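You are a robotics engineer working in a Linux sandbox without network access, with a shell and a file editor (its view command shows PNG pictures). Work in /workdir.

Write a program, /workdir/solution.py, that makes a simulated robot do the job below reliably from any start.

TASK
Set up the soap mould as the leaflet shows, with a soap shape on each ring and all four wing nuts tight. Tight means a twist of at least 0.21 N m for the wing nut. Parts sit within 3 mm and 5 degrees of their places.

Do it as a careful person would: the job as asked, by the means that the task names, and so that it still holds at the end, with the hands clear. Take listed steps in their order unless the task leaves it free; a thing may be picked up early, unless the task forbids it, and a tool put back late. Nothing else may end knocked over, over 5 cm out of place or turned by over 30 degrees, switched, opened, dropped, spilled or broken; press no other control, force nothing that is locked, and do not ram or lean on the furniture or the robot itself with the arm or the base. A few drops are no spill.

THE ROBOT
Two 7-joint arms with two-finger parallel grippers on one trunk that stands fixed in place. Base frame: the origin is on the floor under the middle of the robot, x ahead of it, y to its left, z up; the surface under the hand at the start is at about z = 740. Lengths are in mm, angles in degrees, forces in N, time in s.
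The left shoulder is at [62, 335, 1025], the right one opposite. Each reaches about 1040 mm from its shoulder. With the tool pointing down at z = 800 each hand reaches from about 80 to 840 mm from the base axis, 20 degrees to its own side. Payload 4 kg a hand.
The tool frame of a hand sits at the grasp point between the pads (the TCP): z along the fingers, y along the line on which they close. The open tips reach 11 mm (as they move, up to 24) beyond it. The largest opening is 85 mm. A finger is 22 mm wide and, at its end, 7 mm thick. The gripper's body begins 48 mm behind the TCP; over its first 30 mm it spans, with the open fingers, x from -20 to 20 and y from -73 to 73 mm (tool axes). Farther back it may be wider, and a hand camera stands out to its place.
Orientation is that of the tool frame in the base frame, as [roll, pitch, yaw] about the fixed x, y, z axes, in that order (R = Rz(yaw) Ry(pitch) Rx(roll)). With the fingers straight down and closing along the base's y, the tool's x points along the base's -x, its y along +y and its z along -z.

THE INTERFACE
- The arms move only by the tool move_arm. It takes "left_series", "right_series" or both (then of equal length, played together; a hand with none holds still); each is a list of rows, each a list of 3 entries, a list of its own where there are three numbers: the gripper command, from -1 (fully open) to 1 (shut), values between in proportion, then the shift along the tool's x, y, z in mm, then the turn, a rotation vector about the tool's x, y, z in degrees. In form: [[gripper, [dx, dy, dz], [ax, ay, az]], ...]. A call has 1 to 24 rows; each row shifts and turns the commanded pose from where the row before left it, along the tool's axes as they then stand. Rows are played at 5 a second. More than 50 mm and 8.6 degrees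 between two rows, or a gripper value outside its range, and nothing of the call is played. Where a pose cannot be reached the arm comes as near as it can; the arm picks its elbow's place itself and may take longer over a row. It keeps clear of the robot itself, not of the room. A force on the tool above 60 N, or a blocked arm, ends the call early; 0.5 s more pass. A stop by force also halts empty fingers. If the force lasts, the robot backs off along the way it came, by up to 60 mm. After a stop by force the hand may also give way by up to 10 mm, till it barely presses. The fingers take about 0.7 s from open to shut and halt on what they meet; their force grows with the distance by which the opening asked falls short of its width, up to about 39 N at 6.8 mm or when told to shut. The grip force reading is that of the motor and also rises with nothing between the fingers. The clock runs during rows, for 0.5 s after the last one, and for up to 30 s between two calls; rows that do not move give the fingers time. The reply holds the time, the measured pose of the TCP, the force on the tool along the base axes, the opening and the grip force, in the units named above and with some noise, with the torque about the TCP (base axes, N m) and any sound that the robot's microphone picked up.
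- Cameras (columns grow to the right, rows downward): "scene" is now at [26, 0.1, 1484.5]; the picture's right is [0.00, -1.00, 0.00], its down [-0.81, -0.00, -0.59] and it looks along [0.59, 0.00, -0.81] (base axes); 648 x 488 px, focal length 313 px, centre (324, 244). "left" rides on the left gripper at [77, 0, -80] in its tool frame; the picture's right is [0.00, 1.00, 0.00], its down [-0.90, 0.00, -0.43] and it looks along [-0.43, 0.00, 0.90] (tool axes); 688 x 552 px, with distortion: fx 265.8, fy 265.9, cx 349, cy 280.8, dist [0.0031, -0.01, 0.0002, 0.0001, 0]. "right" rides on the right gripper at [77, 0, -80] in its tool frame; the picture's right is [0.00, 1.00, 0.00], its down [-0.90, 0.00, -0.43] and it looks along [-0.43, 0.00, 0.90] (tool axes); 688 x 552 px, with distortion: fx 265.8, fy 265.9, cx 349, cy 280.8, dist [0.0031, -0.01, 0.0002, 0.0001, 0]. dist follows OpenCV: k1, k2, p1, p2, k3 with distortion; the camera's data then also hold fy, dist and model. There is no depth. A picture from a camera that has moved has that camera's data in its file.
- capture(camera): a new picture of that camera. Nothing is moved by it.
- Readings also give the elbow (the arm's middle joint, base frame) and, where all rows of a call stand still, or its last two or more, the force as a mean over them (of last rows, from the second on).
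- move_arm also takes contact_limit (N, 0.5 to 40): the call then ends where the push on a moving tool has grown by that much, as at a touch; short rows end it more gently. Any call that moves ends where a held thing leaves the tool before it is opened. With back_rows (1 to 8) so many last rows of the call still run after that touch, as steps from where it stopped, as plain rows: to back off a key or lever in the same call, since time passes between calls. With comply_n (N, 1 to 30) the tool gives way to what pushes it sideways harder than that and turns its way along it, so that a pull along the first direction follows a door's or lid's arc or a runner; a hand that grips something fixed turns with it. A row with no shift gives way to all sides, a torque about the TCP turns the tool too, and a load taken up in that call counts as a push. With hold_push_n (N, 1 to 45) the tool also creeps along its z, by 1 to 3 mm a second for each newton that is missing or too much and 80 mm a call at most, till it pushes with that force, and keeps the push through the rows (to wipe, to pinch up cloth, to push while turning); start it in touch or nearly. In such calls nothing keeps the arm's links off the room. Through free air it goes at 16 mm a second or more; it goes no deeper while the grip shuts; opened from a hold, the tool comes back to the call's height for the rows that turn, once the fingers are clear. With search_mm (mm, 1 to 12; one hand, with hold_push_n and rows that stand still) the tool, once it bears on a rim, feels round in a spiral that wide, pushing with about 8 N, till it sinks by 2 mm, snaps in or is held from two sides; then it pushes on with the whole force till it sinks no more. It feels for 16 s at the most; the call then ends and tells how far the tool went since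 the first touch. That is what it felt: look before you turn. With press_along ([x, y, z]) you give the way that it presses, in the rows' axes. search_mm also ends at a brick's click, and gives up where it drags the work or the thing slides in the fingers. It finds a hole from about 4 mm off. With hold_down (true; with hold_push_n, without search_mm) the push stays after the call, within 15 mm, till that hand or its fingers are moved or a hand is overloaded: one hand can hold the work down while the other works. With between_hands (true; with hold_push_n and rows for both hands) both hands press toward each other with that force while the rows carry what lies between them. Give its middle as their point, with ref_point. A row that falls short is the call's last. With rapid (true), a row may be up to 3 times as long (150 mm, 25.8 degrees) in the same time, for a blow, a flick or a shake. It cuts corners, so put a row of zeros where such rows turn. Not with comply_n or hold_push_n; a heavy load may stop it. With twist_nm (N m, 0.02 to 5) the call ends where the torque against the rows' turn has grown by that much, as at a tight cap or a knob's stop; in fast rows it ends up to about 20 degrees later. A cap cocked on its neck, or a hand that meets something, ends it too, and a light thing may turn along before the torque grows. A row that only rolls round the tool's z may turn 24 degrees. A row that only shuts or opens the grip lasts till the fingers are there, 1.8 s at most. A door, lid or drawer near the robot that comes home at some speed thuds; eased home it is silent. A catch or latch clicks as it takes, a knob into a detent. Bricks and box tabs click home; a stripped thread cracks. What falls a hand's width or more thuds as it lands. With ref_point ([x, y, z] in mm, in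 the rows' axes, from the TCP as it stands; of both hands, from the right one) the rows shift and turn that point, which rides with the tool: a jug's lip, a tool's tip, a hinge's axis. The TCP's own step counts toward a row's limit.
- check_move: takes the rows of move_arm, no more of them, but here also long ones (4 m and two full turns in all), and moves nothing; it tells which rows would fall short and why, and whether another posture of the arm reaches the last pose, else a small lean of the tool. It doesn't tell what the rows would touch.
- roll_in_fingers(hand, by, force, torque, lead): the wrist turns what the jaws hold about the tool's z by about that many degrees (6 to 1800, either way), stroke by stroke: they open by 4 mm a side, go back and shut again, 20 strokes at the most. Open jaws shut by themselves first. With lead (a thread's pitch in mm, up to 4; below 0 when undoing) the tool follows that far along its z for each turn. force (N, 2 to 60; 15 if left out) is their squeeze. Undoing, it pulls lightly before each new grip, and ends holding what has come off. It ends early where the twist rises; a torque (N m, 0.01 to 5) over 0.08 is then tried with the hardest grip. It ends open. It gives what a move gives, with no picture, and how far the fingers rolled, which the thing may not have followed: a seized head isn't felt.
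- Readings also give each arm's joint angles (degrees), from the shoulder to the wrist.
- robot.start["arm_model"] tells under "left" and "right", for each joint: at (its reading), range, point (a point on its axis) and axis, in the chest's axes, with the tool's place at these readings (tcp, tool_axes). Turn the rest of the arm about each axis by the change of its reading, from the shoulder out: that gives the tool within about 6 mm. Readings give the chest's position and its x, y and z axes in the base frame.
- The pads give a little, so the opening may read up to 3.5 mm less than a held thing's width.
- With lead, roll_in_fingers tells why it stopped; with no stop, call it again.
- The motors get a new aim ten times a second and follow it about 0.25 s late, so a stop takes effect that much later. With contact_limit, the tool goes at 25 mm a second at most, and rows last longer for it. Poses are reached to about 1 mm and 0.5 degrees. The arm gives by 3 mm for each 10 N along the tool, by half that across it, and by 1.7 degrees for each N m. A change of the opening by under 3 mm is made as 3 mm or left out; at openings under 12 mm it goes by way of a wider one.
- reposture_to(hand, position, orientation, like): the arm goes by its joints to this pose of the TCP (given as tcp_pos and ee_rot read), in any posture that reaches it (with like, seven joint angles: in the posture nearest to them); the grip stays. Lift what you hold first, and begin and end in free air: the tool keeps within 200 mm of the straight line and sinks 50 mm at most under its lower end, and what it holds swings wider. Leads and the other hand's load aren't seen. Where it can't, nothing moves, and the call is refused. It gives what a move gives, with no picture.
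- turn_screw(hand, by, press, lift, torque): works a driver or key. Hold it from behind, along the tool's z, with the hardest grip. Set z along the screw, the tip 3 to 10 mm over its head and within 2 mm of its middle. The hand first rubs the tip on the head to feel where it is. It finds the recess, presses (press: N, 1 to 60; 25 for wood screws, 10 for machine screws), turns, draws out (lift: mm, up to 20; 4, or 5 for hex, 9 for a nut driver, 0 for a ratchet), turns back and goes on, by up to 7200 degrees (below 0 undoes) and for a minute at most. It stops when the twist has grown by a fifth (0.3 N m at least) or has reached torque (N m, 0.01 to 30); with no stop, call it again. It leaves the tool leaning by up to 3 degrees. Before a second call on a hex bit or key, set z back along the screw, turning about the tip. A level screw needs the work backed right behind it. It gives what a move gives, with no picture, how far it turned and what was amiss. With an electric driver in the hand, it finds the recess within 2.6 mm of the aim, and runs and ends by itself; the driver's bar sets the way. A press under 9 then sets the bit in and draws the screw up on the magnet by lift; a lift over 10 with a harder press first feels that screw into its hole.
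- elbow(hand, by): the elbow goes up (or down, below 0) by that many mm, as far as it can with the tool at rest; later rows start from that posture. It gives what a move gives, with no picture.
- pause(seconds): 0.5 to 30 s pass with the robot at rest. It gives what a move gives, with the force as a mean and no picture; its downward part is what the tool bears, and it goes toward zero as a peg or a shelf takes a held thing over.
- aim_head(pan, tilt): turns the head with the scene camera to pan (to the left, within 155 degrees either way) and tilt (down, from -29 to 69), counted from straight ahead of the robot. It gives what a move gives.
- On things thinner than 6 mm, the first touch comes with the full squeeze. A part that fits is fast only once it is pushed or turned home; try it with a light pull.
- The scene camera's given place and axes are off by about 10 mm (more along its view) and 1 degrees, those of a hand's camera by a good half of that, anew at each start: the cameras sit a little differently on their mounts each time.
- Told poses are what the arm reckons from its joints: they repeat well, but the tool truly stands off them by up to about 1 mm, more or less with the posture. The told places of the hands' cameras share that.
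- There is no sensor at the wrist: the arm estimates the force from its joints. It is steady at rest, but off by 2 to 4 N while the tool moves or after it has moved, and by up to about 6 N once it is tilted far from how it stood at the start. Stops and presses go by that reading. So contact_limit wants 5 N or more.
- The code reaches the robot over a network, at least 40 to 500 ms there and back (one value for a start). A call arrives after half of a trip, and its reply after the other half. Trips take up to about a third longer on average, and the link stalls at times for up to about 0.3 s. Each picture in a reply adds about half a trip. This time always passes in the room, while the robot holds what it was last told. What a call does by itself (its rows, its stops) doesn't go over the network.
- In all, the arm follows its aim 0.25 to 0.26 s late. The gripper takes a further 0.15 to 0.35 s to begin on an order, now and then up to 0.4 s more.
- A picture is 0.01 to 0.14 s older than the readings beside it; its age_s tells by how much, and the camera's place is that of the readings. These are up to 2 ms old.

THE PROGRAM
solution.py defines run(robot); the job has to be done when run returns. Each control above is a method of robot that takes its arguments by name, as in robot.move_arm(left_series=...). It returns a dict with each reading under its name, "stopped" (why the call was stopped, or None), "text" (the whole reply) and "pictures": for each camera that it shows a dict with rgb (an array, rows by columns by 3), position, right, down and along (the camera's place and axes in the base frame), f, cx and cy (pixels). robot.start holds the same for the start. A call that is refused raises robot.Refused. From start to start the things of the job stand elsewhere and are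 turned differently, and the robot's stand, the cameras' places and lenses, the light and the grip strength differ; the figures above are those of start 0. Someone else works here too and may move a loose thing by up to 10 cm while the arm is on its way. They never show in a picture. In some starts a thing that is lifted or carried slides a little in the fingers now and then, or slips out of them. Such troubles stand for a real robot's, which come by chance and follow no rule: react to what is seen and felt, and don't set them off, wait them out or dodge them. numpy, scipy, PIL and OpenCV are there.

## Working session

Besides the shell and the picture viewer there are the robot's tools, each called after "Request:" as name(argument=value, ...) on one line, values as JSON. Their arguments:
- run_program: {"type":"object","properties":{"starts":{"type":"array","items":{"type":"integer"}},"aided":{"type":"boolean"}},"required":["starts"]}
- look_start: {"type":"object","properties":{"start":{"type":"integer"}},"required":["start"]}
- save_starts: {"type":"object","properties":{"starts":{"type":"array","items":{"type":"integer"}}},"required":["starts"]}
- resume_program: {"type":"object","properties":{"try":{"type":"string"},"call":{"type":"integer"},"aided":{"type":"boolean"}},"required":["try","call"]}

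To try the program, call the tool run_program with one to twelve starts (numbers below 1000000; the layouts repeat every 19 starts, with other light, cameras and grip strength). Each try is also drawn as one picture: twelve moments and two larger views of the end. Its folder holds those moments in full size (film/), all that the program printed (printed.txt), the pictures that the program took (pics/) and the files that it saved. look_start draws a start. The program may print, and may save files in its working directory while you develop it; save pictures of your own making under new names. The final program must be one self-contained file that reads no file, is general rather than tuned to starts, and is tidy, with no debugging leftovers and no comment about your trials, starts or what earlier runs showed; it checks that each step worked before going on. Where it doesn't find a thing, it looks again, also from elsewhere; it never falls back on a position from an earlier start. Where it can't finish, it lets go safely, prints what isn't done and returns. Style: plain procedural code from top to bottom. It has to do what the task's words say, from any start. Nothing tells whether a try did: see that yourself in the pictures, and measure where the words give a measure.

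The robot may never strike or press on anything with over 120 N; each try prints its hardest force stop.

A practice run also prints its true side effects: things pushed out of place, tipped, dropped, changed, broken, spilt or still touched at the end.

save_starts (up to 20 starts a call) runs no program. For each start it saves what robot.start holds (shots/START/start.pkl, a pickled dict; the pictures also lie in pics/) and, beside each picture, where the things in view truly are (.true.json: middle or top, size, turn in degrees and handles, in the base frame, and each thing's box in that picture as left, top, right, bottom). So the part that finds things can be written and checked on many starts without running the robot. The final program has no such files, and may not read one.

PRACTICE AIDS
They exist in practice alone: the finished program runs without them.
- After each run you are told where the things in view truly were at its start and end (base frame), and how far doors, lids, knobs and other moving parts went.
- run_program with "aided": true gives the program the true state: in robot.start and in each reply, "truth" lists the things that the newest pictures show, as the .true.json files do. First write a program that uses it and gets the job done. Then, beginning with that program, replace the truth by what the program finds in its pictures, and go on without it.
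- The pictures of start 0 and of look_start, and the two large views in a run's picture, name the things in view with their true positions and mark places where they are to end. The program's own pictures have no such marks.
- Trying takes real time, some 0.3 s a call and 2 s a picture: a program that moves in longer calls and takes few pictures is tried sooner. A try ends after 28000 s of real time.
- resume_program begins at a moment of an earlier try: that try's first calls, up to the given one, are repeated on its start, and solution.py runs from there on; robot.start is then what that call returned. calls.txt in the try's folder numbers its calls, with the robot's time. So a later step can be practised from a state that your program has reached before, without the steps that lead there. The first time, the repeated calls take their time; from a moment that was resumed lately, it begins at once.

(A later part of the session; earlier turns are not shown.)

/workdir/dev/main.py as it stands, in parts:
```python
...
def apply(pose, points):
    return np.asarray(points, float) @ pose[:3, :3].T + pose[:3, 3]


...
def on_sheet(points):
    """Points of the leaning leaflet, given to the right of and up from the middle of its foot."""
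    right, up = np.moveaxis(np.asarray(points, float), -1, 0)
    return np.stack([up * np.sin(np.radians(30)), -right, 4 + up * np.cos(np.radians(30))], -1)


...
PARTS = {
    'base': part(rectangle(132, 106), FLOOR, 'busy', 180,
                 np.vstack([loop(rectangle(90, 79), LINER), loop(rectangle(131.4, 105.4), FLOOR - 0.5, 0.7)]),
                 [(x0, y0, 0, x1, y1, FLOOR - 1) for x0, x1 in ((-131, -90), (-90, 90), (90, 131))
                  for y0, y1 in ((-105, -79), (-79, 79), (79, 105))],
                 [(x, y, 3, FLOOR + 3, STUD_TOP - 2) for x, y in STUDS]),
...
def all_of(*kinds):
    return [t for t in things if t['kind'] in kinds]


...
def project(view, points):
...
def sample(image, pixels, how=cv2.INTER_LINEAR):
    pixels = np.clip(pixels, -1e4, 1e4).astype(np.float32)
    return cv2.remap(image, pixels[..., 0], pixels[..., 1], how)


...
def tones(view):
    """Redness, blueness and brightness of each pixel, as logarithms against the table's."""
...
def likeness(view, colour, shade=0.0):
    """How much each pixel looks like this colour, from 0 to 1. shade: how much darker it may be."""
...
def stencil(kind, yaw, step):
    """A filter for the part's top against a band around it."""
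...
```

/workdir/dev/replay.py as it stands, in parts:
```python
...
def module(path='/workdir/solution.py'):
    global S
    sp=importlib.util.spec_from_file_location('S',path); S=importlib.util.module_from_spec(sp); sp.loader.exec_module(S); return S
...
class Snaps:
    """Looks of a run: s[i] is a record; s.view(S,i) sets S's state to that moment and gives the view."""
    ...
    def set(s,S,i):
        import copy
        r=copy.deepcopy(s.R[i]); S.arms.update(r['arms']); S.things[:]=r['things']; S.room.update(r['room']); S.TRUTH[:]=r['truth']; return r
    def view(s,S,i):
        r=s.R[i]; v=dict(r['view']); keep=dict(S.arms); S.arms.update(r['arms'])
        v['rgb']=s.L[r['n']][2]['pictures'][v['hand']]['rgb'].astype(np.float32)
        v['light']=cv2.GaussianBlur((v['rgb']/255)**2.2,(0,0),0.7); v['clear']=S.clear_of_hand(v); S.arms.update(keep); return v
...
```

Request:
run_program(starts=[205,206,207,208,209,210,211,212,213,214,215,216])

```text
start 205: the program ran to its end; ended at 2379 s after 1033 calls; force stops 0; side effects: none; picture: runs/032_start205/film.png
truly, at the start (base frame, mm): mould base middle [445.0, 78.0, 781.0], turned -89.0 degrees; long divider middle [350.0, -185.0, 768.0], turned -90.0 degrees; long wall middle [295.0, 372.0, 760.0], turned -90.0 degrees; end wall middle [384.0, -185.0, 768.0], turned -90.0 degrees; cross divider middle [286.0, -184.0, 768.0], turned -90.0 degrees; clamp bar middle [420.0, 358.0, 746.0], turned -92.0 degrees; long wall middle [362.0, 360.0, 760.0], turned 91.0 degrees; end wall middle [551.0, -149.0, 760.0], turned -168.0 degrees; cross divider middle [318.0, -184.0, 768.0], turned -90.0 degrees; clamp bar middle [491.0, 407.0, 746.0], turned -92.0 degrees; soap heart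 middle [524.0, -293.0, 752.0], turned -76.0 degrees; soap star middle [494.0, -364.0, 752.0], turned -7.0 degrees; soap flower middle [275.0, 31.0, 752.0], turned -9.0 degrees; soap flower middle [641.0, -260.0, 752.0], turned 76.0 degrees; soap star middle [552.0, -228.0, 752.0], turned 128.0 degrees; soap heart middle [600.0, 137.0, 752.0], turned -136.0 degrees
truly, at the end (base frame, mm): mould base middle [444.0, 78.0, 781.0], turned -89.0 degrees; long divider middle [444.0, 79.0, 778.0], turned -89.0 degrees; long wall middle [354.0, 78.0, 778.0], turned -89.0 degrees; end wall middle [446.0, -18.0, 778.0], turned 1.0 degrees; cross divider middle [445.0, 48.0, 778.0], turned -179.0 degrees; clamp bar middle [446.0, -33.0, 804.0], turned 1.0 degrees; long wall middle [534.0, 80.0, 778.0], turned 91.0 degrees; end wall middle [443.0, 176.0, 778.0], turned -179.0 degrees; cross divider middle [444.0, 110.0, 778.0], turned 1.0 degrees; clamp bar middle [442.0, 191.0, 804.0], turned 1.0 degrees; soap heart middle [486.0, 17.0, 770.0], turned 91.0 degrees; soap star middle [485.0, 80.0, 770.0], turned 18.0 degrees; soap flower middle [404.0, 16.0, 770.0], turned -90.0 degrees; soap flower middle [484.0, 141.0, 770.0], turned 30.0 degrees; soap star middle [404.0, 80.0, 770.0], turned -17.0 degrees; soap heart middle [402.0, 141.0, 770.0], turned -89.0 degrees
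Done: the mould is set up and its nuts are tight.

start 206: the program ran to its end; ended at 2418 s after 1076 calls; force stops 0; side effects: none; picture: runs/032_start206/film.png
truly, at the start (base frame, mm): mould base middle [507.0, 101.0, 781.0], turned -16.0 degrees; long divider middle [435.0, -206.0, 768.0], turned -93.0 degrees; long wall middle [397.0, 416.0, 760.0], turned -87.0 degrees; end wall middle [469.0, -208.0, 768.0], turned -93.0 degrees; cross divider middle [371.0, -203.0, 768.0], turned -93.0 degrees; clamp bar middle [502.0, 459.0, 746.0], turned -81.0 degrees; long wall middle [445.0, 425.0, 760.0], turned 90.0 degrees; end wall middle [507.0, -209.0, 768.0], turned -93.0 degrees; cross divider middle [403.0, -205.0, 768.0], turned -93.0 degrees; clamp bar middle [572.0, 405.0, 746.0], turned -88.0 degrees; soap heart middle [645.0, -277.0, 752.0], turned -8.0 degrees; soap star middle [775.0, -110.0, 752.0], turned -40.0 degrees; soap flower middle [631.0, -377.0, 752.0], turned -36.0 degrees; soap flower middle [644.0, -206.0, 752.0], turned -165.0 degrees; soap star middle [702.0, -183.0, 752.0], turned -158.0 degrees; soap heart middle [571.0, -109.0, 752.0], turned 66.0 degrees
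truly, at the end (base frame, mm): mould base middle [507.0, 101.0, 781.0], turned -17.0 degrees; long divider middle [507.0, 102.0, 778.0], turned -17.0 degrees; long wall middle [480.0, 15.0, 778.0], turned -17.0 degrees; end wall middle [414.0, 129.0, 778.0], turned -107.0 degrees; cross divider middle [537.0, 93.0, 778.0], turned 73.0 degrees; clamp bar middle [615.0, 69.0, 804.0], turned 73.0 degrees; long wall middle [533.0, 188.0, 778.0], turned 163.0 degrees; end wall middle [600.0, 73.0, 778.0], turned 73.0 degrees; cross divider middle [477.0, 110.0, 778.0], turned 73.0 degrees; clamp bar middle [400.0, 133.0, 804.0], turned 73.0 degrees; soap heart middle [436.0, 80.0, 770.0], turned -17.0 degrees; soap star middle [521.0, 141.0, 770.0], turned -52.0 degrees; soap flower middle [460.0, 158.0, 770.0], turned -16.0 degrees; soap flower middle [554.0, 45.0, 770.0], turned 103.0 degrees; soap star middle [494.0, 61.0, 770.0], turned 127.0 degrees; soap heart middle [578.0, 121.0, 770.0], turned 163.0 degrees
Done: the mould is set up and its nuts are tight.

start 207: the program ran to its end; ended at 2330 s after 1169 calls; force stops 0; side effects: none; picture: runs/032_start207/film.png
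truly, at the start (base frame, mm): mould base middle [476.0, -56.0, 781.0], turned -94.0 degrees; long divider middle [419.0, -360.0, 768.0], turned -88.0 degrees; long wall middle [325.0, 232.0, 760.0], turned -91.0 degrees; end wall middle [324.0, -91.0, 760.0], turned -87.0 degrees; cross divider middle [355.0, -363.0, 768.0], turned -88.0 degrees; clamp bar middle [475.0, 212.0, 746.0], turned -92.0 degrees; long wall middle [380.0, 253.0, 760.0], turned 84.0 degrees; end wall middle [491.0, -358.0, 768.0], turned -88.0 degrees; cross divider middle [387.0, -361.0, 768.0], turned -88.0 degrees; clamp bar middle [713.0, 249.0, 746.0], turned -9.0 degrees; soap heart middle [757.0, -435.0, 752.0], turned 144.0 degrees; soap star middle [487.0, -543.0, 752.0], turned 75.0 degrees; soap flower middle [595.0, -361.0, 752.0], turned -109.0 degrees; soap flower middle [576.0, -252.0, 752.0], turned 39.0 degrees; soap star middle [581.0, -461.0, 752.0], turned 73.0 degrees; soap heart middle [662.0, -388.0, 752.0], turned 91.0 degrees
truly, at the end (base frame, mm): mould base middle [476.0, -57.0, 781.0], turned -94.0 degrees; long divider middle [477.0, -57.0, 778.0], turned -94.0 degrees; long wall middle [386.0, -51.0, 778.0], turned -94.0 degrees; end wall middle [470.0, -153.0, 778.0], turned -4.0 degrees; cross divider middle [475.0, -87.0, 778.0], turned -4.0 degrees; clamp bar middle [484.0, 55.0, 804.0], turned -4.0 degrees; long wall middle [566.0, -63.0, 778.0], turned 86.0 degrees; end wall middle [482.0, 40.0, 778.0], turned 176.0 degrees; cross divider middle [479.0, -26.0, 778.0], turned -4.0 degrees; clamp bar middle [469.0, -168.0, 804.0], turned -4.0 degrees; soap heart middle [513.0, -121.0, 770.0], turned 87.0 degrees; soap star middle [518.0, -60.0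, 770.0], turned 158.0 degrees; soap flower middle [432.0, -115.0, 770.0], turned -154.0 degrees; soap flower middle [522.0, 3.0, 770.0], turned 26.0 degrees; soap star middle [434.0, -54.0, 770.0], turned 121.0 degrees; soap heart middle [440.0, 9.0, 770.0], turned -94.0 degrees
Trying again: the hand was stopped in row 5 (right hand): the held thing left the tool; the commanded pose is now the measured one.
Trying again: the heart is not where it was.
heart right 186 RELAY 
clamp bar left 55 RELAY 
Done: the mould is set up and its nuts are tight.

start 208: the program ran to its end; ended at 2529 s after 1302 calls; force stops 0; side effects: none; picture: runs/032_start208/film.png
truly, at the start (base frame, mm): mould base middle [595.0, -30.0, 781.0], turned -90.0 degrees; long divider middle [484.0, -365.0, 768.0], turned -88.0 degrees; long wall middle [432.0, 169.0, 760.0], turned -84.0 degrees; end wall middle [738.0, -348.0, 760.0], turned 96.0 degrees; cross divider middle [420.0, -368.0, 768.0], turned -88.0 degrees; clamp bar middle [645.0, 222.0, 746.0], turned -80.0 degrees; long wall middle [507.0, 356.0, 760.0], turned -88.0 degrees; end wall middle [449.0, -140.0, 760.0], turned -93.0 degrees; cross divider middle [452.0, -366.0, 768.0], turned -88.0 degrees; clamp bar middle [759.0, 468.0, 746.0], turned 25.0 degrees; soap heart middle [758.0, -81.0, 752.0], turned -121.0 degrees; soap star middle [560.0, -221.0, 752.0], turned -88.0 degrees; soap flower middle [764.0, -12.0, 752.0], turned -134.0 degrees; soap flower middle [625.0, -295.0, 752.0], turned 70.0 degrees; soap star middle [508.0, -503.0, 752.0], turned 111.0 degrees; soap heart middle [643.0, -369.0, 752.0], turned 10.0 degrees
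truly, at the end (base frame, mm): mould base middle [595.0, -29.0, 781.0], turned -90.0 degrees; long divider middle [595.0, -29.0, 778.0], turned -90.0 degrees; long wall middle [685.0, -30.0, 778.0], turned 90.0 degrees; end wall middle [594.0, 68.0, 778.0], turned 180.0 degrees; cross divider middle [595.0, -60.0, 778.0], turned 0.0 degrees; clamp bar middle [594.0, 83.0, 804.0], turned 0.0 degrees; long wall middle [504.0, -29.0, 778.0], turned -90.0 degrees; end wall middle [595.0, -126.0, 778.0], turned 0.0 degrees; cross divider middle [594.0, 2.0, 778.0], turned 0.0 degrees; clamp bar middle [594.0, -142.0, 804.0], turned 0.0 degrees; soap heart middle [555.0, 32.0, 770.0], turned -89.0 degrees; soap star middle [553.0, -29.0, 770.0], turned 126.0 degrees; soap flower middle [636.0, 33.0, 770.0], turned -30.0 degrees; soap flower middle [554.0, -90.0, 770.0], turned 30.0 degrees; soap star middle [635.0, -30.0, 770.0], turned 161.0 degrees; soap heart middle [636.0, -91.0, 770.0], turned 90.0 degrees
Trying again: the hand was stopped in row 4 (right hand): the held thing left the tool; the commanded pose is now the measured one.
long wall left 51 RELAY HANDOVER
Trying again: the hand was stopped in row 4 (right hand): the held thing left the tool; the commanded pose is now the measured one.
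end wall right 51 RELAY HANDOVER
heart right 38 RELAY 
Trying again: the hand was stopped in row 15 (right hand): the held thing left the tool; the commanded pose is now the measured one.
      SHORT left [792. 154. 859.] [722. 143. 890.] [  34.1   92.2  141.9   54.2 -127.8  117.6  175.4]
Done: the mould is set up and its nuts are tight.

start 209: the program ran to its end; ended at 2414 s after 1181 calls; force stops 0; side effects: none; picture: runs/032_start209/film.png
truly, at the start (base frame, mm): mould base middle [543.0, -50.0, 781.0], turned -90.0 degrees; long divider middle [444.0, -313.0, 768.0], turned -85.0 degrees; long wall middle [390.0, 49.0, 760.0], turned -85.0 degrees; end wall middle [478.0, -310.0, 768.0], turned -85.0 degrees; cross divider middle [380.0, -318.0, 768.0], turned -85.0 degrees; clamp bar middle [507.0, 260.0, 746.0], turned -90.0 degrees; long wall middle [452.0, 263.0, 760.0], turned 87.0 degrees; end wall middle [516.0, -307.0, 768.0], turned -85.0 degrees; cross divider middle [412.0, -316.0, 768.0], turned -85.0 degrees; clamp bar middle [609.0, 235.0, 746.0], turned 90.0 degrees; soap heart middle [486.0, -482.0, 752.0], turned -69.0 degrees; soap star middle [799.0, -412.0, 752.0], turned 163.0 degrees; soap flower middle [792.0, -272.0, 752.0], turned 72.0 degrees; soap flower middle [586.0, -252.0, 752.0], turned 10.0 degrees; soap star middle [644.0, -432.0, 752.0], turned -32.0 degrees; soap heart middle [698.0, -145.0, 752.0], turned 91.0 degrees
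truly, at the end (base frame, mm): mould base middle [543.0, -49.0, 781.0], turned -91.0 degrees; long divider middle [543.0, -50.0, 778.0], turned -91.0 degrees; long wall middle [453.0, -49.0, 778.0], turned -91.0 degrees; end wall middle [544.0, 47.0, 778.0], turned 179.0 degrees; cross divider middle [543.0, -80.0, 778.0], turned -1.0 degrees; clamp bar middle [542.0, -161.0, 804.0], turned 179.0 degrees; long wall middle [633.0, -51.0, 778.0], turned 89.0 degrees; end wall middle [542.0, -146.0, 778.0], turned -1.0 degrees; cross divider middle [544.0, -18.0, 778.0], turned -1.0 degrees; clamp bar middle [544.0, 63.0, 804.0], turned 179.0 degrees; soap heart middle [584.0, -111.0, 770.0], turned 90.0 degrees; soap star middle [587.0, -49.0, 770.0], turned -54.0 degrees; soap flower middle [585.0, 13.0, 770.0], turned 150.0 degrees; soap flower middle [502.0, -111.0, 770.0], turned -32.0 degrees; soap star middle [503.0, -50.0, 770.0], turned -163.0 degrees; soap heart middle [502.0, 13.0, 770.0], turned -90.0 degrees
heart right 42 RELAY 
Trying again: the hand was stopped in row 13 (right hand): the held thing left the tool; the commanded pose is now the measured one.
star right 171 RELAY 
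wing nut left 55 RELAY 
Done: the mould is set up and its nuts are tight.

start 210: the program ran to its end; ended at 2290 s after 1156 calls; force stops 0; side effects: none; picture: runs/032_start210/film.png
truly, at the start (base frame, mm): mould base middle [539.0, 49.0, 781.0], turned -89.0 degrees; long divider middle [441.0, -206.0, 768.0], turned -91.0 degrees; long wall middle [398.0, 409.0, 760.0], turned -91.0 degrees; end wall middle [475.0, -206.0, 768.0], turned -91.0 degrees; cross divider middle [377.0, -205.0, 768.0], turned -91.0 degrees; clamp bar middle [507.0, 360.0, 746.0], turned -90.0 degrees; long wall middle [443.0, 473.0, 760.0], turned -86.0 degrees; end wall middle [513.0, -207.0, 768.0], turned -91.0 degrees; cross divider middle [409.0, -205.0, 768.0], turned -91.0 degrees; clamp bar middle [608.0, 348.0, 746.0], turned 89.0 degrees; soap heart middle [698.0, -291.0, 752.0], turned -24.0 degrees; soap star middle [622.0, -145.0, 752.0], turned 102.0 degrees; soap flower middle [781.0, -351.0, 752.0], turned -66.0 degrees; soap flower middle [669.0, -229.0, 752.0], turned -9.0 degrees; soap star middle [593.0, -276.0, 752.0], turned -88.0 degrees; soap heart middle [456.0, -342.0, 752.0], turned -144.0 degrees
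truly, at the end (base frame, mm): mould base middle [539.0, 49.0, 781.0], turned -88.0 degrees; long divider middle [539.0, 49.0, 778.0], turned -88.0 degrees; long wall middle [448.0, 47.0, 778.0], turned -88.0 degrees; end wall middle [536.0, 146.0, 778.0], turned -179.0 degrees; cross divider middle [538.0, 80.0, 778.0], turned 1.0 degrees; clamp bar middle [542.0, -63.0, 804.0], turned 1.0 degrees; long wall middle [629.0, 51.0, 778.0], turned 92.0 degrees; end wall middle [541.0, -48.0, 778.0], turned 1.0 degrees; cross divider middle [539.0, 18.0, 778.0], turned 1.0 degrees; clamp bar middle [536.0, 162.0, 804.0], turned -179.0 degrees; soap heart middle [581.0, -12.0, 770.0], turned 91.0 degrees; soap star middle [498.0, 50.0, 770.0], turned -16.0 degrees; soap flower middle [499.0, -14.0, 770.0], turned 31.0 degrees; soap flower middle [579.0, 113.0, 770.0], turned 92.0 degrees; soap star middle [581.0, 51.0, 770.0], turned -53.0 degrees; soap heart middle [498.0, 110.0, 770.0], turned -89.0 degrees
Trying again: no cross divider is to be seen.
Trying again: the cross divider is not to be seen in the fingers.
      SHORT right [ 781. -350.  857.] [ 774. -350.  892.] [ -1.9  75.1 -13.1   2.9  13.  101.9  85.8]
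Trying again: the hand was unable to reach its goal.
      SHORT right [ 781. -350.  857.] [ 776. -350.  890.] [  -0.6   74.9   43.7    2.1  -43.1  103.2 -153.9]
Trying again: the hand was unable to reach its goal.
Trying again: the wing nut is not where it was.
Done: the mould is set up and its nuts are tight.

start 211: the program ran to its end; ended at 2478 s after 1182 calls; force stops 0; side effects: none; picture: runs/032_start211/film.png
truly, at the start (base frame, mm): mould base middle [371.0, -52.0, 781.0], turned 0.0 degrees; long divider middle [356.0, -270.0, 768.0], turned -90.0 degrees; long wall middle [276.0, 232.0, 760.0], turned -83.0 degrees; end wall middle [554.0, -235.0, 760.0], turned -150.0 degrees; cross divider middle [292.0, -270.0, 768.0], turned -90.0 degrees; clamp bar middle [404.0, 313.0, 746.0], turned 92.0 degrees; long wall middle [342.0, 331.0, 760.0], turned 90.0 degrees; end wall middle [428.0, -270.0, 768.0], turned -90.0 degrees; cross divider middle [324.0, -270.0, 768.0], turned -90.0 degrees; clamp bar middle [494.0, 335.0, 746.0], turned -110.0 degrees; soap heart middle [557.0, -35.0, 752.0], turned 69.0 degrees; soap star middle [608.0, -395.0, 752.0], turned -17.0 degrees; soap flower middle [565.0, -141.0, 752.0], turned -28.0 degrees; soap flower middle [698.0, -335.0, 752.0], turned -76.0 degrees; soap star middle [522.0, -349.0, 752.0], turned 11.0 degrees; soap heart middle [633.0, -76.0, 752.0], turned 48.0 degrees
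truly, at the end (base frame, mm): mould base middle [371.0, -52.0, 781.0], turned 0.0 degrees; long divider middle [371.0, -51.0, 778.0], turned -180.0 degrees; long wall middle [371.0, -142.0, 778.0], turned 0.0 degrees; end wall middle [468.0, -51.0, 778.0], turned 90.0 degrees; cross divider middle [340.0, -51.0, 778.0], turned -90.0 degrees; clamp bar middle [259.0, -52.0, 804.0], turned 90.0 degrees; long wall middle [371.0, 39.0, 778.0], turned -180.0 degrees; end wall middle [274.0, -52.0, 778.0], turned -90.0 degrees; cross divider middle [402.0, -50.0, 778.0], turned -90.0 degrees; clamp bar middle [483.0, -51.0, 804.0], turned -90.0 degrees; soap heart middle [433.0, -11.0, 770.0], turned -178.0 degrees; soap star middle [372.0, -11.0, 770.0], turned -107.0 degrees; soap flower middle [309.0, -11.0, 770.0], turned -119.0 degrees; soap flower middle [433.0, -91.0, 770.0], turned -59.0 degrees; soap star middle [371.0, -94.0, 770.0], turned 145.0 degrees; soap heart middle [309.0, -93.0, 770.0], turned 0.0 degrees
Trying again: the cross divider is not to be seen in the fingers.
Trying again: the heart is not where it was.
Done: the mould is set up and its nuts are tight.

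start 212: the program ran to its end; ended at 2114 s after 1045 calls; force stops 0; side effects: none; picture: runs/032_start212/film.png
truly, at the start (base frame, mm): mould base middle [466.0, 51.0, 781.0], turned 1.0 degrees; long divider middle [361.0, -228.0, 768.0], turned -90.0 degrees; long wall middle [272.0, 143.0, 760.0], turned -84.0 degrees; end wall middle [395.0, -228.0, 768.0], turned -90.0 degrees; cross divider middle [297.0, -228.0, 768.0], turned -90.0 degrees; clamp bar middle [415.0, 350.0, 746.0], turned -95.0 degrees; long wall middle [343.0, 397.0, 760.0], turned 97.0 degrees; end wall middle [433.0, -228.0, 768.0], turned -90.0 degrees; cross divider middle [329.0, -228.0, 768.0], turned -90.0 degrees; clamp bar middle [509.0, 340.0, 746.0], turned -67.0 degrees; soap heart middle [387.0, -368.0, 752.0], turned -14.0 degrees; soap star middle [535.0, -248.0, 752.0], turned -29.0 degrees; soap flower middle [626.0, -306.0, 752.0], turned -71.0 degrees; soap flower middle [568.0, -160.0, 752.0], turned 89.0 degrees; soap star middle [569.0, -105.0, 752.0], turned -79.0 degrees; soap heart middle [515.0, -133.0, 752.0], turned 70.0 degrees
truly, at the end (base frame, mm): mould base middle [467.0, 50.0, 781.0], turned 1.0 degrees; long divider middle [467.0, 50.0, 778.0], turned -179.0 degrees; long wall middle [468.0, -40.0, 778.0], turned 1.0 degrees; end wall middle [370.0, 49.0, 778.0], turned -89.0 degrees; cross divider middle [436.0, 49.0, 778.0], turned 91.0 degrees; clamp bar middle [355.0, 47.0, 804.0], turned -89.0 degrees; long wall middle [465.0, 140.0, 778.0], turned -179.0 degrees; end wall middle [564.0, 52.0, 778.0], turned 91.0 degrees; cross divider middle [498.0, 50.0, 778.0], turned 91.0 degrees; clamp bar middle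 [579.0, 52.0, 804.0], turned -89.0 degrees; soap heart middle [529.0, 92.0, 770.0], turned -178.0 degrees; soap star middle [468.0, 90.0, 770.0], turned -108.0 degrees; soap flower middle [530.0, 10.0, 770.0], turned -120.0 degrees; soap flower middle [405.0, 91.0, 770.0], turned 1.0 degrees; soap star middle [469.0, 10.0, 770.0], turned 2.0 degrees; soap heart middle [405.0, 9.0, 770.0], turned 1.0 degrees
Trying again: the hand was stopped in row 19 (left hand): the held thing left the tool; the commanded pose is now the measured one.
Done: the mould is set up and its nuts are tight.

start 213: the program ran to its end; ended at 2199 s after 1081 calls; force stops 0; side effects: none; picture: runs/032_start213/film.png
truly, at the start (base frame, mm): mould base middle [545.0, 120.0, 781.0], turned -90.0 degrees; long divider middle [438.0, -215.0, 768.0], turned -96.0 degrees; long wall middle [394.0, 436.0, 760.0], turned -84.0 degrees; end wall middle [472.0, -219.0, 768.0], turned -96.0 degrees; cross divider middle [374.0, -209.0, 768.0], turned -96.0 degrees; clamp bar middle [595.0, 455.0, 746.0], turned -17.0 degrees; long wall middle [445.0, 425.0, 760.0], turned 90.0 degrees; end wall middle [645.0, -66.0, 760.0], turned 178.0 degrees; cross divider middle [406.0, -212.0, 768.0], turned -96.0 degrees; clamp bar middle [606.0, 619.0, 746.0], turned 15.0 degrees; soap heart middle [458.0, -65.0, 752.0], turned 169.0 degrees; soap star middle [724.0, -252.0, 752.0], turned 5.0 degrees; soap flower middle [384.0, 95.0, 752.0], turned 121.0 degrees; soap flower middle [834.0, -163.0, 752.0], turned 12.0 degrees; soap star middle [734.0, -189.0, 752.0], turned -91.0 degrees; soap heart middle [640.0, -203.0, 752.0], turned 78.0 degrees
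truly, at the end (base frame, mm): mould base middle [545.0, 120.0, 781.0], turned -90.0 degrees; long divider middle [545.0, 120.0, 778.0], turned -90.0 degrees; long wall middle [455.0, 121.0, 778.0], turned -90.0 degrees; end wall middle [545.0, 217.0, 778.0], turned 180.0 degrees; cross divider middle [546.0, 89.0, 778.0], turned 179.0 degrees; clamp bar middle [546.0, 232.0, 804.0], turned 180.0 degrees; long wall middle [635.0, 119.0, 778.0], turned 90.0 degrees; end wall middle [545.0, 23.0, 778.0], turned 0.0 degrees; cross divider middle [545.0, 151.0, 778.0], turned 0.0 degrees; clamp bar middle [545.0, 8.0, 804.0], turned 180.0 degrees; soap heart middle [587.0, 58.0, 770.0], turned 90.0 degrees; soap star middle [504.0, 122.0, 770.0], turned 54.0 degrees; soap flower middle [504.0, 59.0, 770.0], turned -90.0 degrees; soap flower middle [587.0, 183.0, 770.0], turned 90.0 degrees; soap star middle [588.0, 120.0, 770.0], turned -54.0 degrees; soap heart middle [505.0, 183.0, 770.0], turned -90.0 degrees
Trying again: the heart is not where it was.
      SHORT right [585. 178. 893.] [648. -58. 890.] [ 31.5  76.6   8.5   2.2   6.9 114.8  49.4]
Trying again: the wing nut is not to be seen in the fingers.
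Done: the mould is set up and its nuts are tight.

start 214: the program ran to its end; ended at 2295 s after 1104 calls; force stops 0; side effects: none; picture: runs/032_start214/film.png
truly, at the start (base frame, mm): mould base middle [390.0, 58.0, 781.0], turned -2.0 degrees; long divider middle [321.0, -162.0, 768.0], turned -98.0 degrees; long wall middle [230.0, 379.0, 760.0], turned -88.0 degrees; end wall middle [355.0, -166.0, 768.0], turned -98.0 degrees; cross divider middle [257.0, -153.0, 768.0], turned -98.0 degrees; clamp bar middle [370.0, 435.0, 746.0], turned -89.0 degrees; long wall middle [292.0, 418.0, 760.0], turned 84.0 degrees; end wall middle [392.0, -171.0, 768.0], turned -98.0 degrees; cross divider middle [289.0, -157.0, 768.0], turned -98.0 degrees; clamp bar middle [477.0, 318.0, 746.0], turned -120.0 degrees; soap heart middle [646.0, -192.0, 752.0], turned 24.0 degrees; soap star middle [433.0, -339.0, 752.0], turned 108.0 degrees; soap flower middle [506.0, -110.0, 752.0], turned -150.0 degrees; soap flower middle [553.0, -321.0, 752.0], turned -148.0 degrees; soap star middle [475.0, -252.0, 752.0], turned -158.0 degrees; soap heart middle [212.0, -14.0, 752.0], turned 66.0 degrees
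truly, at the end (base frame, mm): mould base middle [390.0, 57.0, 781.0], turned -2.0 degrees; long divider middle [390.0, 58.0, 778.0], turned -2.0 degrees; long wall middle [386.0, -32.0, 778.0], turned -2.0 degrees; end wall middle [487.0, 55.0, 778.0], turned 88.0 degrees; cross divider middle [421.0, 56.0, 778.0], turned 88.0 degrees; clamp bar middle [501.0, 54.0, 804.0], turned 88.0 degrees; long wall middle [392.0, 148.0, 778.0], turned 178.0 degrees; end wall middle [293.0, 61.0, 778.0], turned -92.0 degrees; cross divider middle [359.0, 59.0, 778.0], turned 88.0 degrees; clamp bar middle [278.0, 62.0, 804.0], turned -92.0 degrees; soap heart middle [453.0, 97.0, 770.0], turned 177.0 degrees; soap star middle [389.0, 16.0, 770.0], turned -146.0 degrees; soap flower middle [329.0, 102.0, 770.0], turned -2.0 degrees; soap flower middle [450.0, 15.0, 770.0], turned -123.0 degrees; soap star middle [389.0, 99.0, 770.0], turned 106.0 degrees; soap heart middle [327.0, 19.0, 770.0], turned -4.0 degrees
Trying again: the heart is not where it was.
Done: the mould is set up and its nuts are tight.

start 215: the program ran to its end; ended at 2173 s after 1098 calls; force stops 0; side effects: none; picture: runs/032_start215/film.png
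truly, at the start (base frame, mm): mould base middle [434.0, 100.0, 781.0], turned -178.0 degrees; long divider middle [356.0, -220.0, 768.0], turned -90.0 degrees; long wall middle [299.0, 391.0, 760.0], turned -90.0 degrees; end wall middle [255.0, -192.0, 760.0], turned -90.0 degrees; cross divider middle [292.0, -220.0, 768.0], turned -90.0 degrees; clamp bar middle [417.0, 347.0, 746.0], turned 88.0 degrees; long wall middle [368.0, 400.0, 760.0], turned 90.0 degrees; end wall middle [465.0, -165.0, 760.0], turned 92.0 degrees; cross divider middle [324.0, -220.0, 768.0], turned -90.0 degrees; clamp bar middle [471.0, 360.0, 746.0], turned -90.0 degrees; soap heart middle [627.0, -60.0, 752.0], turned -165.0 degrees; soap star middle [574.0, -315.0, 752.0], turned 157.0 degrees; soap flower middle [540.0, -135.0, 752.0], turned 161.0 degrees; soap flower middle [588.0, -380.0, 752.0], turned -129.0 degrees; soap star middle [602.0, -122.0, 752.0], turned 157.0 degrees; soap heart middle [566.0, -215.0, 752.0], turned -28.0 degrees
truly, at the end (base frame, mm): mould base middle [434.0, 100.0, 781.0], turned -178.0 degrees; long divider middle [435.0, 100.0, 778.0], turned -179.0 degrees; long wall middle [432.0, 190.0, 778.0], turned -178.0 degrees; end wall middle [337.0, 98.0, 778.0], turned -88.0 degrees; cross divider middle [404.0, 99.0, 778.0], turned 92.0 degrees; clamp bar middle [322.0, 96.0, 804.0], turned 92.0 degrees; long wall middle [437.0, 10.0, 778.0], turned 2.0 degrees; end wall middle [531.0, 103.0, 778.0], turned 92.0 degrees; cross divider middle [466.0, 101.0, 778.0], turned 92.0 degrees; clamp bar middle [546.0, 104.0, 804.0], turned -88.0 degrees; soap heart middle [374.0, 57.0, 770.0], turned 3.0 degrees; soap star middle [432.0, 140.0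, 770.0], turned 110.0 degrees; soap flower middle [498.0, 60.0, 770.0], turned 121.0 degrees; soap flower middle [371.0, 140.0, 770.0], turned 122.0 degrees; soap star middle [437.0, 59.0, 770.0], turned -70.0 degrees; soap heart middle [497.0, 143.0, 770.0], turned -177.0 degrees
Trying again: the heart is not where it was.
Trying again: the wing nut is not to be seen in the fingers.
Done: the mould is set up and its nuts are tight.

start 216: the program ran to its end; ended at 158 s after 67 calls; force stops 0; side effects: none; picture: runs/032_start216/film.png
truly, at the start (base frame, mm): mould base middle [418.0, 81.0, 781.0], turned -173.0 degrees; long divider middle [363.0, -184.0, 768.0], turned -124.0 degrees; long wall middle [267.0, 395.0, 760.0], turned -92.0 degrees; end wall middle [391.0, -203.0, 768.0], turned -124.0 degrees; cross divider middle [310.0, -148.0, 768.0], turned -124.0 degrees; clamp bar middle [390.0, 379.0, 746.0], turned -92.0 degrees; long wall middle [332.0, 416.0, 760.0], turned 96.0 degrees; end wall middle [423.0, -224.0, 768.0], turned -124.0 degrees; cross divider middle [336.0, -166.0, 768.0], turned -124.0 degrees; clamp bar middle [477.0, 336.0, 746.0], turned -98.0 degrees; soap heart middle [572.0, -103.0, 752.0], turned -22.0 degrees; soap star middle [390.0, -354.0, 752.0], turned 106.0 degrees; soap flower middle [606.0, 183.0, 752.0], turned 162.0 degrees; soap flower middle [518.0, -287.0, 752.0], turned 105.0 degrees; soap star middle [577.0, -380.0, 752.0], turned 157.0 degrees; soap heart middle [572.0, -230.0, 752.0], turned 172.0 degrees
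truly, at the end (base frame, mm): mould base middle [418.0, 81.0, 781.0], turned -173.0 degrees; long divider middle [363.0, -184.0, 768.0], turned -124.0 degrees; long wall middle [267.0, 395.0, 760.0], turned -92.0 degrees; end wall middle [391.0, -203.0, 768.0], turned -124.0 degrees; cross divider middle [310.0, -148.0, 768.0], turned -124.0 degrees; clamp bar middle [390.0, 379.0, 746.0], turned -92.0 degrees; long wall middle [332.0, 416.0, 760.0], turned 96.0 degrees; end wall middle [423.0, -224.0, 768.0], turned -124.0 degrees; cross divider middle [336.0, -166.0, 768.0], turned -124.0 degrees; clamp bar middle [477.0, 336.0, 746.0], turned -98.0 degrees; soap heart middle [572.0, -103.0, 752.0], turned -22.0 degrees; soap star middle [390.0, -354.0, 752.0], turned 106.0 degrees; soap flower middle [606.0, 183.0, 752.0], turned 162.0 degrees; soap flower middle [518.0, -287.0, 752.0], turned 105.0 degrees; soap star middle [577.0, -380.0, 752.0], turned 157.0 degrees; soap heart middle [572.0, -230.0, 752.0], turned 172.0 degrees
Giving up: the leaflet cannot be read.
Not done: 2 x long wall to set, 2 x clamp bar to set, 1 x long divider to set, 2 x end wall to set, 2 x cross divider to set, 2 x heart to set, 2 x fl
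```

```bash
cd /workdir && ls runs/032_start216 runs/032_start216/pics | head -60; grep -v "^  #" runs/032_start216/debug.txt | head -60; ls dev
```

```text
runs/032_start216:
calls.txt
debug.txt
film
film.png
log.pkl
pics
printed.txt
snap.pkl
solution.py

runs/032_start216/pics:
000_left.json
000_left.png
000_right.json
000_right.png
000_scene.json
000_scene.png
005_scene.json
005_scene.png
008_left.json
008_left.png
012_left.json
012_left.png
015_left.json
015_left.png
020_left.json
020_left.png
023_left.json
023_left.png
027_left.json
027_left.png
033_left.json
033_left.png
039_right.json
039_right.png
043_right.json
043_right.png
046_right.json
046_right.png
050_right.json
050_right.png
054_right.json
054_right.png
058_right.json
058_right.png
062_right.json
062_right.png
070_left.json
070_left.png
076_right.json
076_right.png
081_right.json
081_right.png
      base from camera 0.98
      base from camera 0.98
      base from camera 0.98
      base from camera 0.98
      left camera calibrated to 0.20 mm
      base from camera 0.98
      base from camera 0.98
      base from camera 0.97
      base from camera 0.98
      left camera calibrated to 0.19 mm
      base from camera 0.98
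      base from camera 0.98
      base from camera 0.98
      base from camera 0.98
      right camera calibrated to 0.22 mm
      base from camera 0.98
      base from camera 0.98
      base from camera 0.99
      base from camera 0.98
      right camera calibrated to 0.21 mm
      found 0.83 long wall 0.90 at [266.6 395.1 760. ] -92.2
      found 0.75 long wall 0.95 at [331.8 415.6 760. ] 96.2
      found 0.86 clamp bar 0.82 at [477.1 335.5 746. ] 82.2
      found 0.85 clamp bar 0.96 at [389.6 379.1 746. ] 88.3
      found 0.55 long divider 0.86 at [ 361.9 -183.6  768. ] 55.9
      found 0.54 end wall 0.97 at [ 421.6 -223.3  768. ] -123.9
      found 0.44 end wall 0.94 at [ 390.  -202.2  768. ] -123.9
      found 0.29 cross divider 0.84 at [ 335.4 -165.8  768. ] 55.9
      found 0.28 cross divider 0.44 at [407.2 384.9 760. ] 88.3
      found 0.26 cross divider 0.33 at [489.7 339.3 760. ] 82.3
      found 0.25 cross divider 0.25 at [291.2  72.8 760. ] 97.4
      found 0.24 cross divider 0.85 at [ 308.9 -147.7  768. ] 55.9
      found 0.79 heart 0.88 at [ 571.  -229.8  752. ] 171.7
      found 0.70 heart 0.89 at [ 570.8 -102.7  752. ] -22.2
      found 0.82 flower 0.92 at [ 516.6 -286.5  752. ] 44.8
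      found 0.71 flower 0.67 at [606.2 182.7 752. ] 41.8
      found 0.81 star 0.91 at [ 389.9 -353.2  752. ] 34.2
      found 0.70 star 0.92 at [ 575.8 -378.5  752. ] 12.8
      found 0.83 wing nut 0.75 at [554.7 538.6 749. ] 36.8
      found 0.76 wing nut 0.73 at [574.4 463.  749. ] 37.6
      found 0.76 wing nut 0.75 at [609.9 115.6 749. ] 60.7
      found 0.69 wing nut 0.65 at [597.9 283.2 749. ] 145.2
      found 0.33 wing nut 0.24 at [565.  667.8 749. ] 2.0
      found 0.30 wing nut 0.21 at [445.7 668.8 749. ] 173.3
      found 0.27 wing nut 0.18 at [231.7 603.9 749. ] 136.6
Giving up: the leaflet cannot be read.
Not done: 2 x long wall to set, 2 x clamp bar to set, 1 x long divider to set, 2 x end wall to set, 2 x cross divider to set, 2 x heart to set, 2 x flower to set, 2 x star to set, 4 x wing nut to set, 4 x wing nut to tighten.
b1.py
b2.py
build.sh
cam0.py
caps.py
cmd.py
dims.py
dims2.py
drop1.py
drop2.py
ed.py
exp1.py
exp2.py
expo.py
fallen.pkl
fallen2.pkl
fb.py
final_candidate.py
g.png
g2.png
grid.py
harness.py
joints.py
jumps.py
lib0.py
lib1.py
m1.png
m2.png
main.py
mont.py
replay.py
res1.py
slides.py
snap.py
src_026
src_029
src_030
src_032
state.py
surveys.pkl
t1.py
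t10.py
t11.py
t12.py
t13.py
t14.py
t15.py
t16.py
t17.py
t18.py
t19.py
t2.py
t20.py
t21.py
t22.py
t23.py
t24.py
t3.py
t4.py
t5.py
t6.py
t7.py
t8.py
t9.py
```

```bash
cd /workdir && cat dev/replay.py dev/ed.py; ls runs/032_start209; cat runs/032_start209/printed.txt | head
```

```text
import sys,pickle,os; sys.path.insert(0,'/workdir/dev')
import numpy as np, cv2
np.set_printoptions(suppress=True,linewidth=200,precision=2)
def read(run):
    L=[]
    with open(f'/workdir/runs/{run}/log.pkl','rb') as f:
        try:
            while True: L.append(pickle.load(f))
        except EOFError: pass
    return L
class End(BaseException): pass
class Fake:
    class Refused(Exception): pass
    def __init__(s,run,stop=10**9): s.L=read(run); s.start=s.L[0]; s.n=0; s.stop=stop
    def __getattr__(s,name):
        def call(**kw):
            s.n+=1
            if s.n>=len(s.L) or s.n>s.stop: raise End()
            m,k,rep=s.L[s.n]
            assert m==name,(s.n,m,name)
            if isinstance(rep,tuple): raise s.Refused(rep[1])
            if rep.get('truth'): S.TRUTH[:]=list(rep['truth'])+[t for t in S.TRUTH if not any(t['name']==u['name'] and np.linalg.norm(np.subtract(t['centre'],u['centre']))<15 for u in rep['truth'])]
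            return rep
        return call
import importlib.util
def module(path='/workdir/solution.py'):
    global S
    sp=importlib.util.spec_from_file_location('S',path); S=importlib.util.module_from_spec(sp); sp.loader.exec_module(S); return S
def overlay(S,view,bodies,blockers=(),sc=2,crop=None,hand=False):
    im=cv2.resize(view['rgb'][...,::-1].astype(np.uint8),None,fx=sc,fy=sc,interpolation=cv2.INTER_CUBIC)
    for b in bodies:
        if S.PARTS[b['kind']]['edges'] is None: continue
        t=S.trace(view,[b],[o for o in list(bodies)+list(blockers) if o is not b],2)
        if t:
            off,st=S.nearest_edges(t,2)[:2]
            for p,o,s_ in zip(t['pixels'],off,st):
                cv2.circle(im,tuple((((p+0.5)*sc-0.5)*16).astype(int).tolist()),12,(0,255,0) if abs(o)<0.8 and s_>0.3 else (0,0,255),-1,cv2.LINE_AA,4)
    if hand:
        m=cv2.resize(view['clear'],None,fx=sc,fy=sc,interpolation=cv2.INTER_NEAREST)
        cv2.drawContours(im,cv2.findContours(m,cv2.RETR_LIST,cv2.CHAIN_APPROX_SIMPLE)[0],-1,(255,255,0),1)
    if crop: im=im[crop[1]*sc:crop[3]*sc,crop[0]*sc:crop[2]*sc]
    return im
class Snaps:
    """Looks of a run: s[i] is a record; s.view(S,i) sets S's state to that moment and gives the view."""
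    def __init__(s,run):
        s.R=[]
        with open(f'/workdir/runs/{run}/snap.pkl','rb') as f:
            try:
                while True: s.R.append(pickle.load(f))
            except EOFError: pass
        s.L=read(run)
    def index(s,n): return [r['n'] for r in s.R].index(n)
    def set(s,S,i):
        import copy
        r=copy.deepcopy(s.R[i]); S.arms.update(r['arms']); S.things[:]=r['things']; S.room.update(r['room']); S.TRUTH[:]=r['truth']; return r
    def view(s,S,i):
        r=s.R[i]; v=dict(r['view']); keep=dict(S.arms); S.arms.update(r['arms'])
        v['rgb']=s.L[r['n']][2]['pictures'][v['hand']]['rgb'].astype(np.float32)
        v['light']=cv2.GaussianBlur((v['rgb']/255)**2.2,(0,0),0.7); v['clear']=S.clear_of_hand(v); S.arms.update(keep); return v
NAME={'base':'mould base','heart':'soap heart','star':'soap star','flower':'soap flower'}
def true_of(S,body):
    h={'base':41.5,'wing nut':9}.get(body['kind'],S.PARTS[body['kind']]['height']/2); p=S.apply(body['pose'],(0,0,h))
    c=[t for t in S.TRUTH if t['name']==NAME.get(body['kind'],body['kind'])]
    if not c: return None
    t=min(c,key=lambda t:np.linalg.norm(np.array(t['centre'])-p))
    return dict(t,err=p-t['centre'],yaw_err=S.wrap(S.yaw_of(body['pose'])-t['yaw'],S.PARTS[body['kind']]['period']))
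def sub(fn,a,b,cnt=1):
    s=open(fn).read(); assert s.count(a)>=1,(fn,a); open(fn,'w').write(s.replace(a,b) if cnt==0 else s.replace(a,b,cnt))
def between(fn,a,b,new):
    s=open(fn).read(); i=s.index(a); j=s.index(b,i) if b else len(s); open(fn,'w').write(s[:i]+new+s[j:])
A,B,C,D,E_,F,G,Z=['/workdir/src/'+n+'.py' for n in 'a_parts b_arms c_see d_survey e_grip f_handle g_nuts z_run'.split()]
calls.txt
debug.txt
film
film.png
log.pkl
pics
printed.txt
snap.pkl
solution.py
heart right 42 RELAY 
Trying again: the hand was stopped in row 13 (right hand): the held thing left the tool; the commanded pose is now the measured one.
star right 171 RELAY 
wing nut left 55 RELAY 
Done: the mould is set up and its nuts are tight.
```

```bash
cd /workdir && python3 - <<'E'
import cv2,numpy as np
ims=[cv2.imread(f'runs/032_start216/pics/{n}.png') for n in ('005_scene','070_left','076_right','081_right')]
ims=[cv2.resize(i,(688,552)) for i in ims]
cv2.imwrite('dev/m1.png',np.vstack([np.hstack(ims[:2]),np.hstack(ims[2:])]))
E
```

```text
(no output)
```

View /workdir/dev/m1.png

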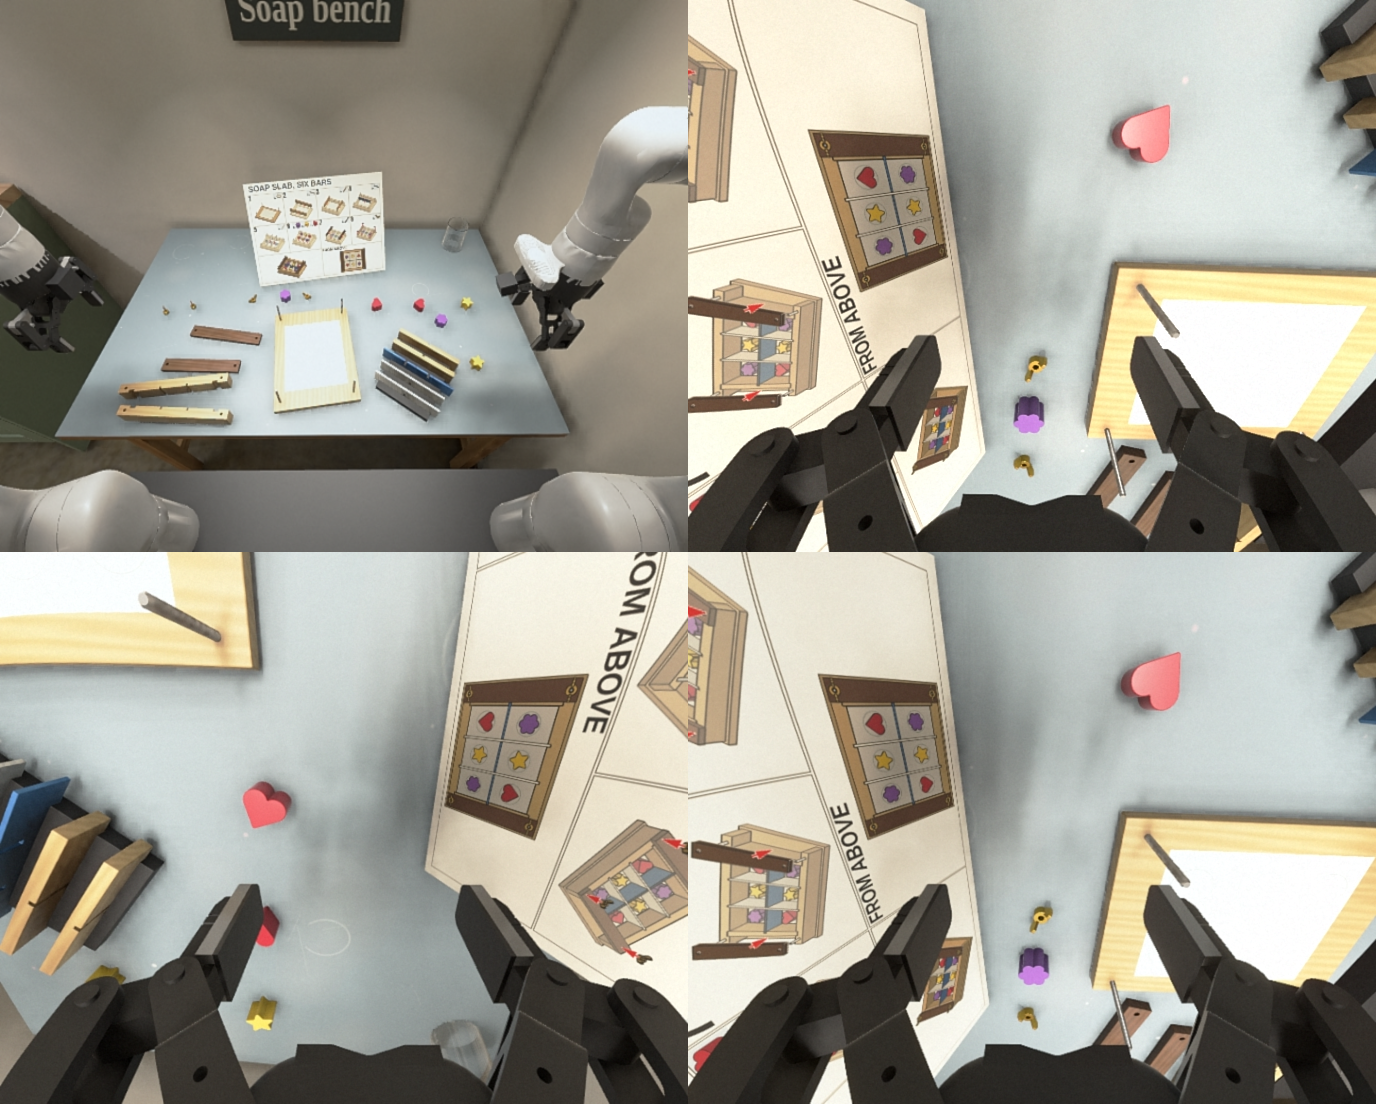

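```bash
cd /workdir && cat > dev/t25.py <<'E'
import sys; sys.path.insert(0,'/workdir/dev')
from replay import *
S=module()
import glob
rows=[]
for run in ['032_start216']:
    sn=Snaps(run)
    for i,r in enumerate(sn.R):
        if r['caller']=='read_leaflet':
            sn.set(S,i); v=sn.view(S,i); sheet=S.all_of('leaflet')[0]['pose']
            xs, ys = np.arange(-150, 150, 1.5), np.arange(-120, 120, 1.5)
            pixels = S.project(v, S.apply(sheet, S.on_sheet(S.PLAN + S.PLAN_SCALE * np.dstack(np.meshgrid(xs, ys)))))
            row=[S.sample(v['rgb'],pixels)[...,::-1].astype(np.uint8)]
            for kind in S.SOAPS:
                scene = S.sample(S.likeness(v, S.PARTS[kind]['colour']) * v['clear'], pixels).astype(np.float32)
                scores = np.array([cv2.filter2D(scene, -1, S.stencil(kind, yaw, 1.5)) for yaw in (0, 180)])
                out=[]
                for _ in range(3):
                    t,rw,c=np.unravel_index(scores.argmax(), scores.shape); 
                    out.append((round(float(scores.max()),2),xs[c],ys[rw],int(t), S.sample(S.tones(v),pixels)[rw,c].round(2).tolist())); scores[:, np.hypot(*np.meshgrid(xs - xs[c], ys - ys[rw])) < 35] = 0
                print(run,r['n'],kind,out)
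                row.append(cv2.cvtColor((scene*255).astype(np.uint8),cv2.COLOR_GRAY2BGR))
            rows.append(np.hstack(row))
cv2.imwrite('dev/m1.png',cv2.resize(np.vstack(rows),None,fx=1.7,fy=1.7))
E
OMP_NUM_THREADS=1 timeout 300 python3 dev/t25.py
```

```text
032_start216 56 heart [(0.83, np.float64(58.5), np.float64(40.5), 1, [0.9800000190734863, 0.029999999329447746, -0.3799999952316284]), (0.81, np.float64(-66.0), np.float64(-43.5), 0, [0.9800000190734863, 0.019999999552965164, -0.4099999964237213]), (0.0, np.float64(-57.0), np.float64(39.0), 1, [0.3799999952316284, 0.3799999952316284, -0.699999988079071])]
032_start216 56 star [(0.4, np.float64(-4.5), np.float64(40.5), 1, [0.27000001072883606, -0.9399999976158142, -0.2199999988079071]), (0.38, np.float64(-3.0), np.float64(-42.0), 0, [0.27000001072883606, -0.9700000286102295, -0.20999999344348907]), (0.0, np.float64(-81.0), np.float64(91.5), 1, [0.25, -0.3700000047683716, -0.23999999463558197])]
032_start216 56 flower [(0.27, np.float64(60.0), np.float64(-42.0), 0, [0.4099999964237213, 0.4300000071525574, -0.6600000262260437]), (0.26, np.float64(-66.0), np.float64(40.5), 0, [0.41999998688697815, 0.41999998688697815, -0.6499999761581421]), (0.0, np.float64(58.5), np.float64(39.0), 0, [0.9800000190734863, 0.029999999329447746, -0.38999998569488525])]
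032_start216 61 heart [(0.84, np.float64(-64.5), np.float64(-45.0), 0, [0.9599999785423279, 0.009999999776482582, -0.28999999165534973]), (0.82, np.float64(61.5), np.float64(39.0), 1, [0.9900000095367432, 0.029999999329447746, -0.3799999952316284]), (0.0, np.float64(-63.0), np.float64(51.0), 1, [0.3499999940395355, 0.3400000035762787, -0.5799999833106995])]
032_start216 61 star [(0.58, np.float64(-1.5), np.float64(37.5), 1, [0.2800000011920929, -0.9700000286102295, -0.14000000059604645]), (0.53, np.float64(-1.5), np.float64(-45.0), 0, [0.2800000011920929, -0.9700000286102295, -0.1599999964237213]), (0.01, np.float64(76.5), np.float64(90.0), 1, [0.25, -0.3799999952316284, -0.2800000011920929])]
032_start216 61 flower [(0.71, np.float64(-64.5), np.float64(37.5), 0, [0.4000000059604645, 0.41999998688697815, -0.5]), (0.22, np.float64(61.5), np.float64(-45.0), 0, [0.4099999964237213, 0.4300000071525574, -0.6499999761581421]), (0.0, np.float64(61.5), np.float64(37.5), 0, [0.9900000095367432, 0.019999999552965164, -0.3799999952316284])]
032_start216 65 heart [(0.82, np.float64(58.5), np.float64(37.5), 1, [0.9800000190734863, 0.029999999329447746, -0.38999998569488525]), (0.79, np.float64(-67.5), np.float64(-46.5), 0, [0.9800000190734863, 0.019999999552965164, -0.41999998688697815]), (0.0, np.float64(55.5), np.float64(-58.5), 0, [0.3199999928474426, 0.2800000011920929, -0.7599999904632568])]
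032_start216 65 star [(0.35, np.float64(-3.0), np.float64(-46.5), 0, [0.2800000011920929, -0.9700000286102295, -0.23000000417232513]), (0.35, np.float64(-4.5), np.float64(37.5), 1, [0.27000001072883606, -0.9700000286102295, -0.23999999463558197]), (0.0, np.float64(75.0), np.float64(-94.5), 1, [0.23000000417232513, -0.36000001430511475, -0.3700000047683716])]
032_start216 65 flower [(0.28, np.float64(58.5), np.float64(-46.5), 0, [0.4000000059604645, 0.41999998688697815, -0.6399999856948853]), (0.2, np.float64(-67.5), np.float64(37.5), 0, [0.4099999964237213, 0.41999998688697815, -0.6600000262260437]), (0.0, np.float64(58.5), np.float64(36.0), 0, [0.9700000286102295, 0.019999999552965164, -0.38999998569488525])]
```

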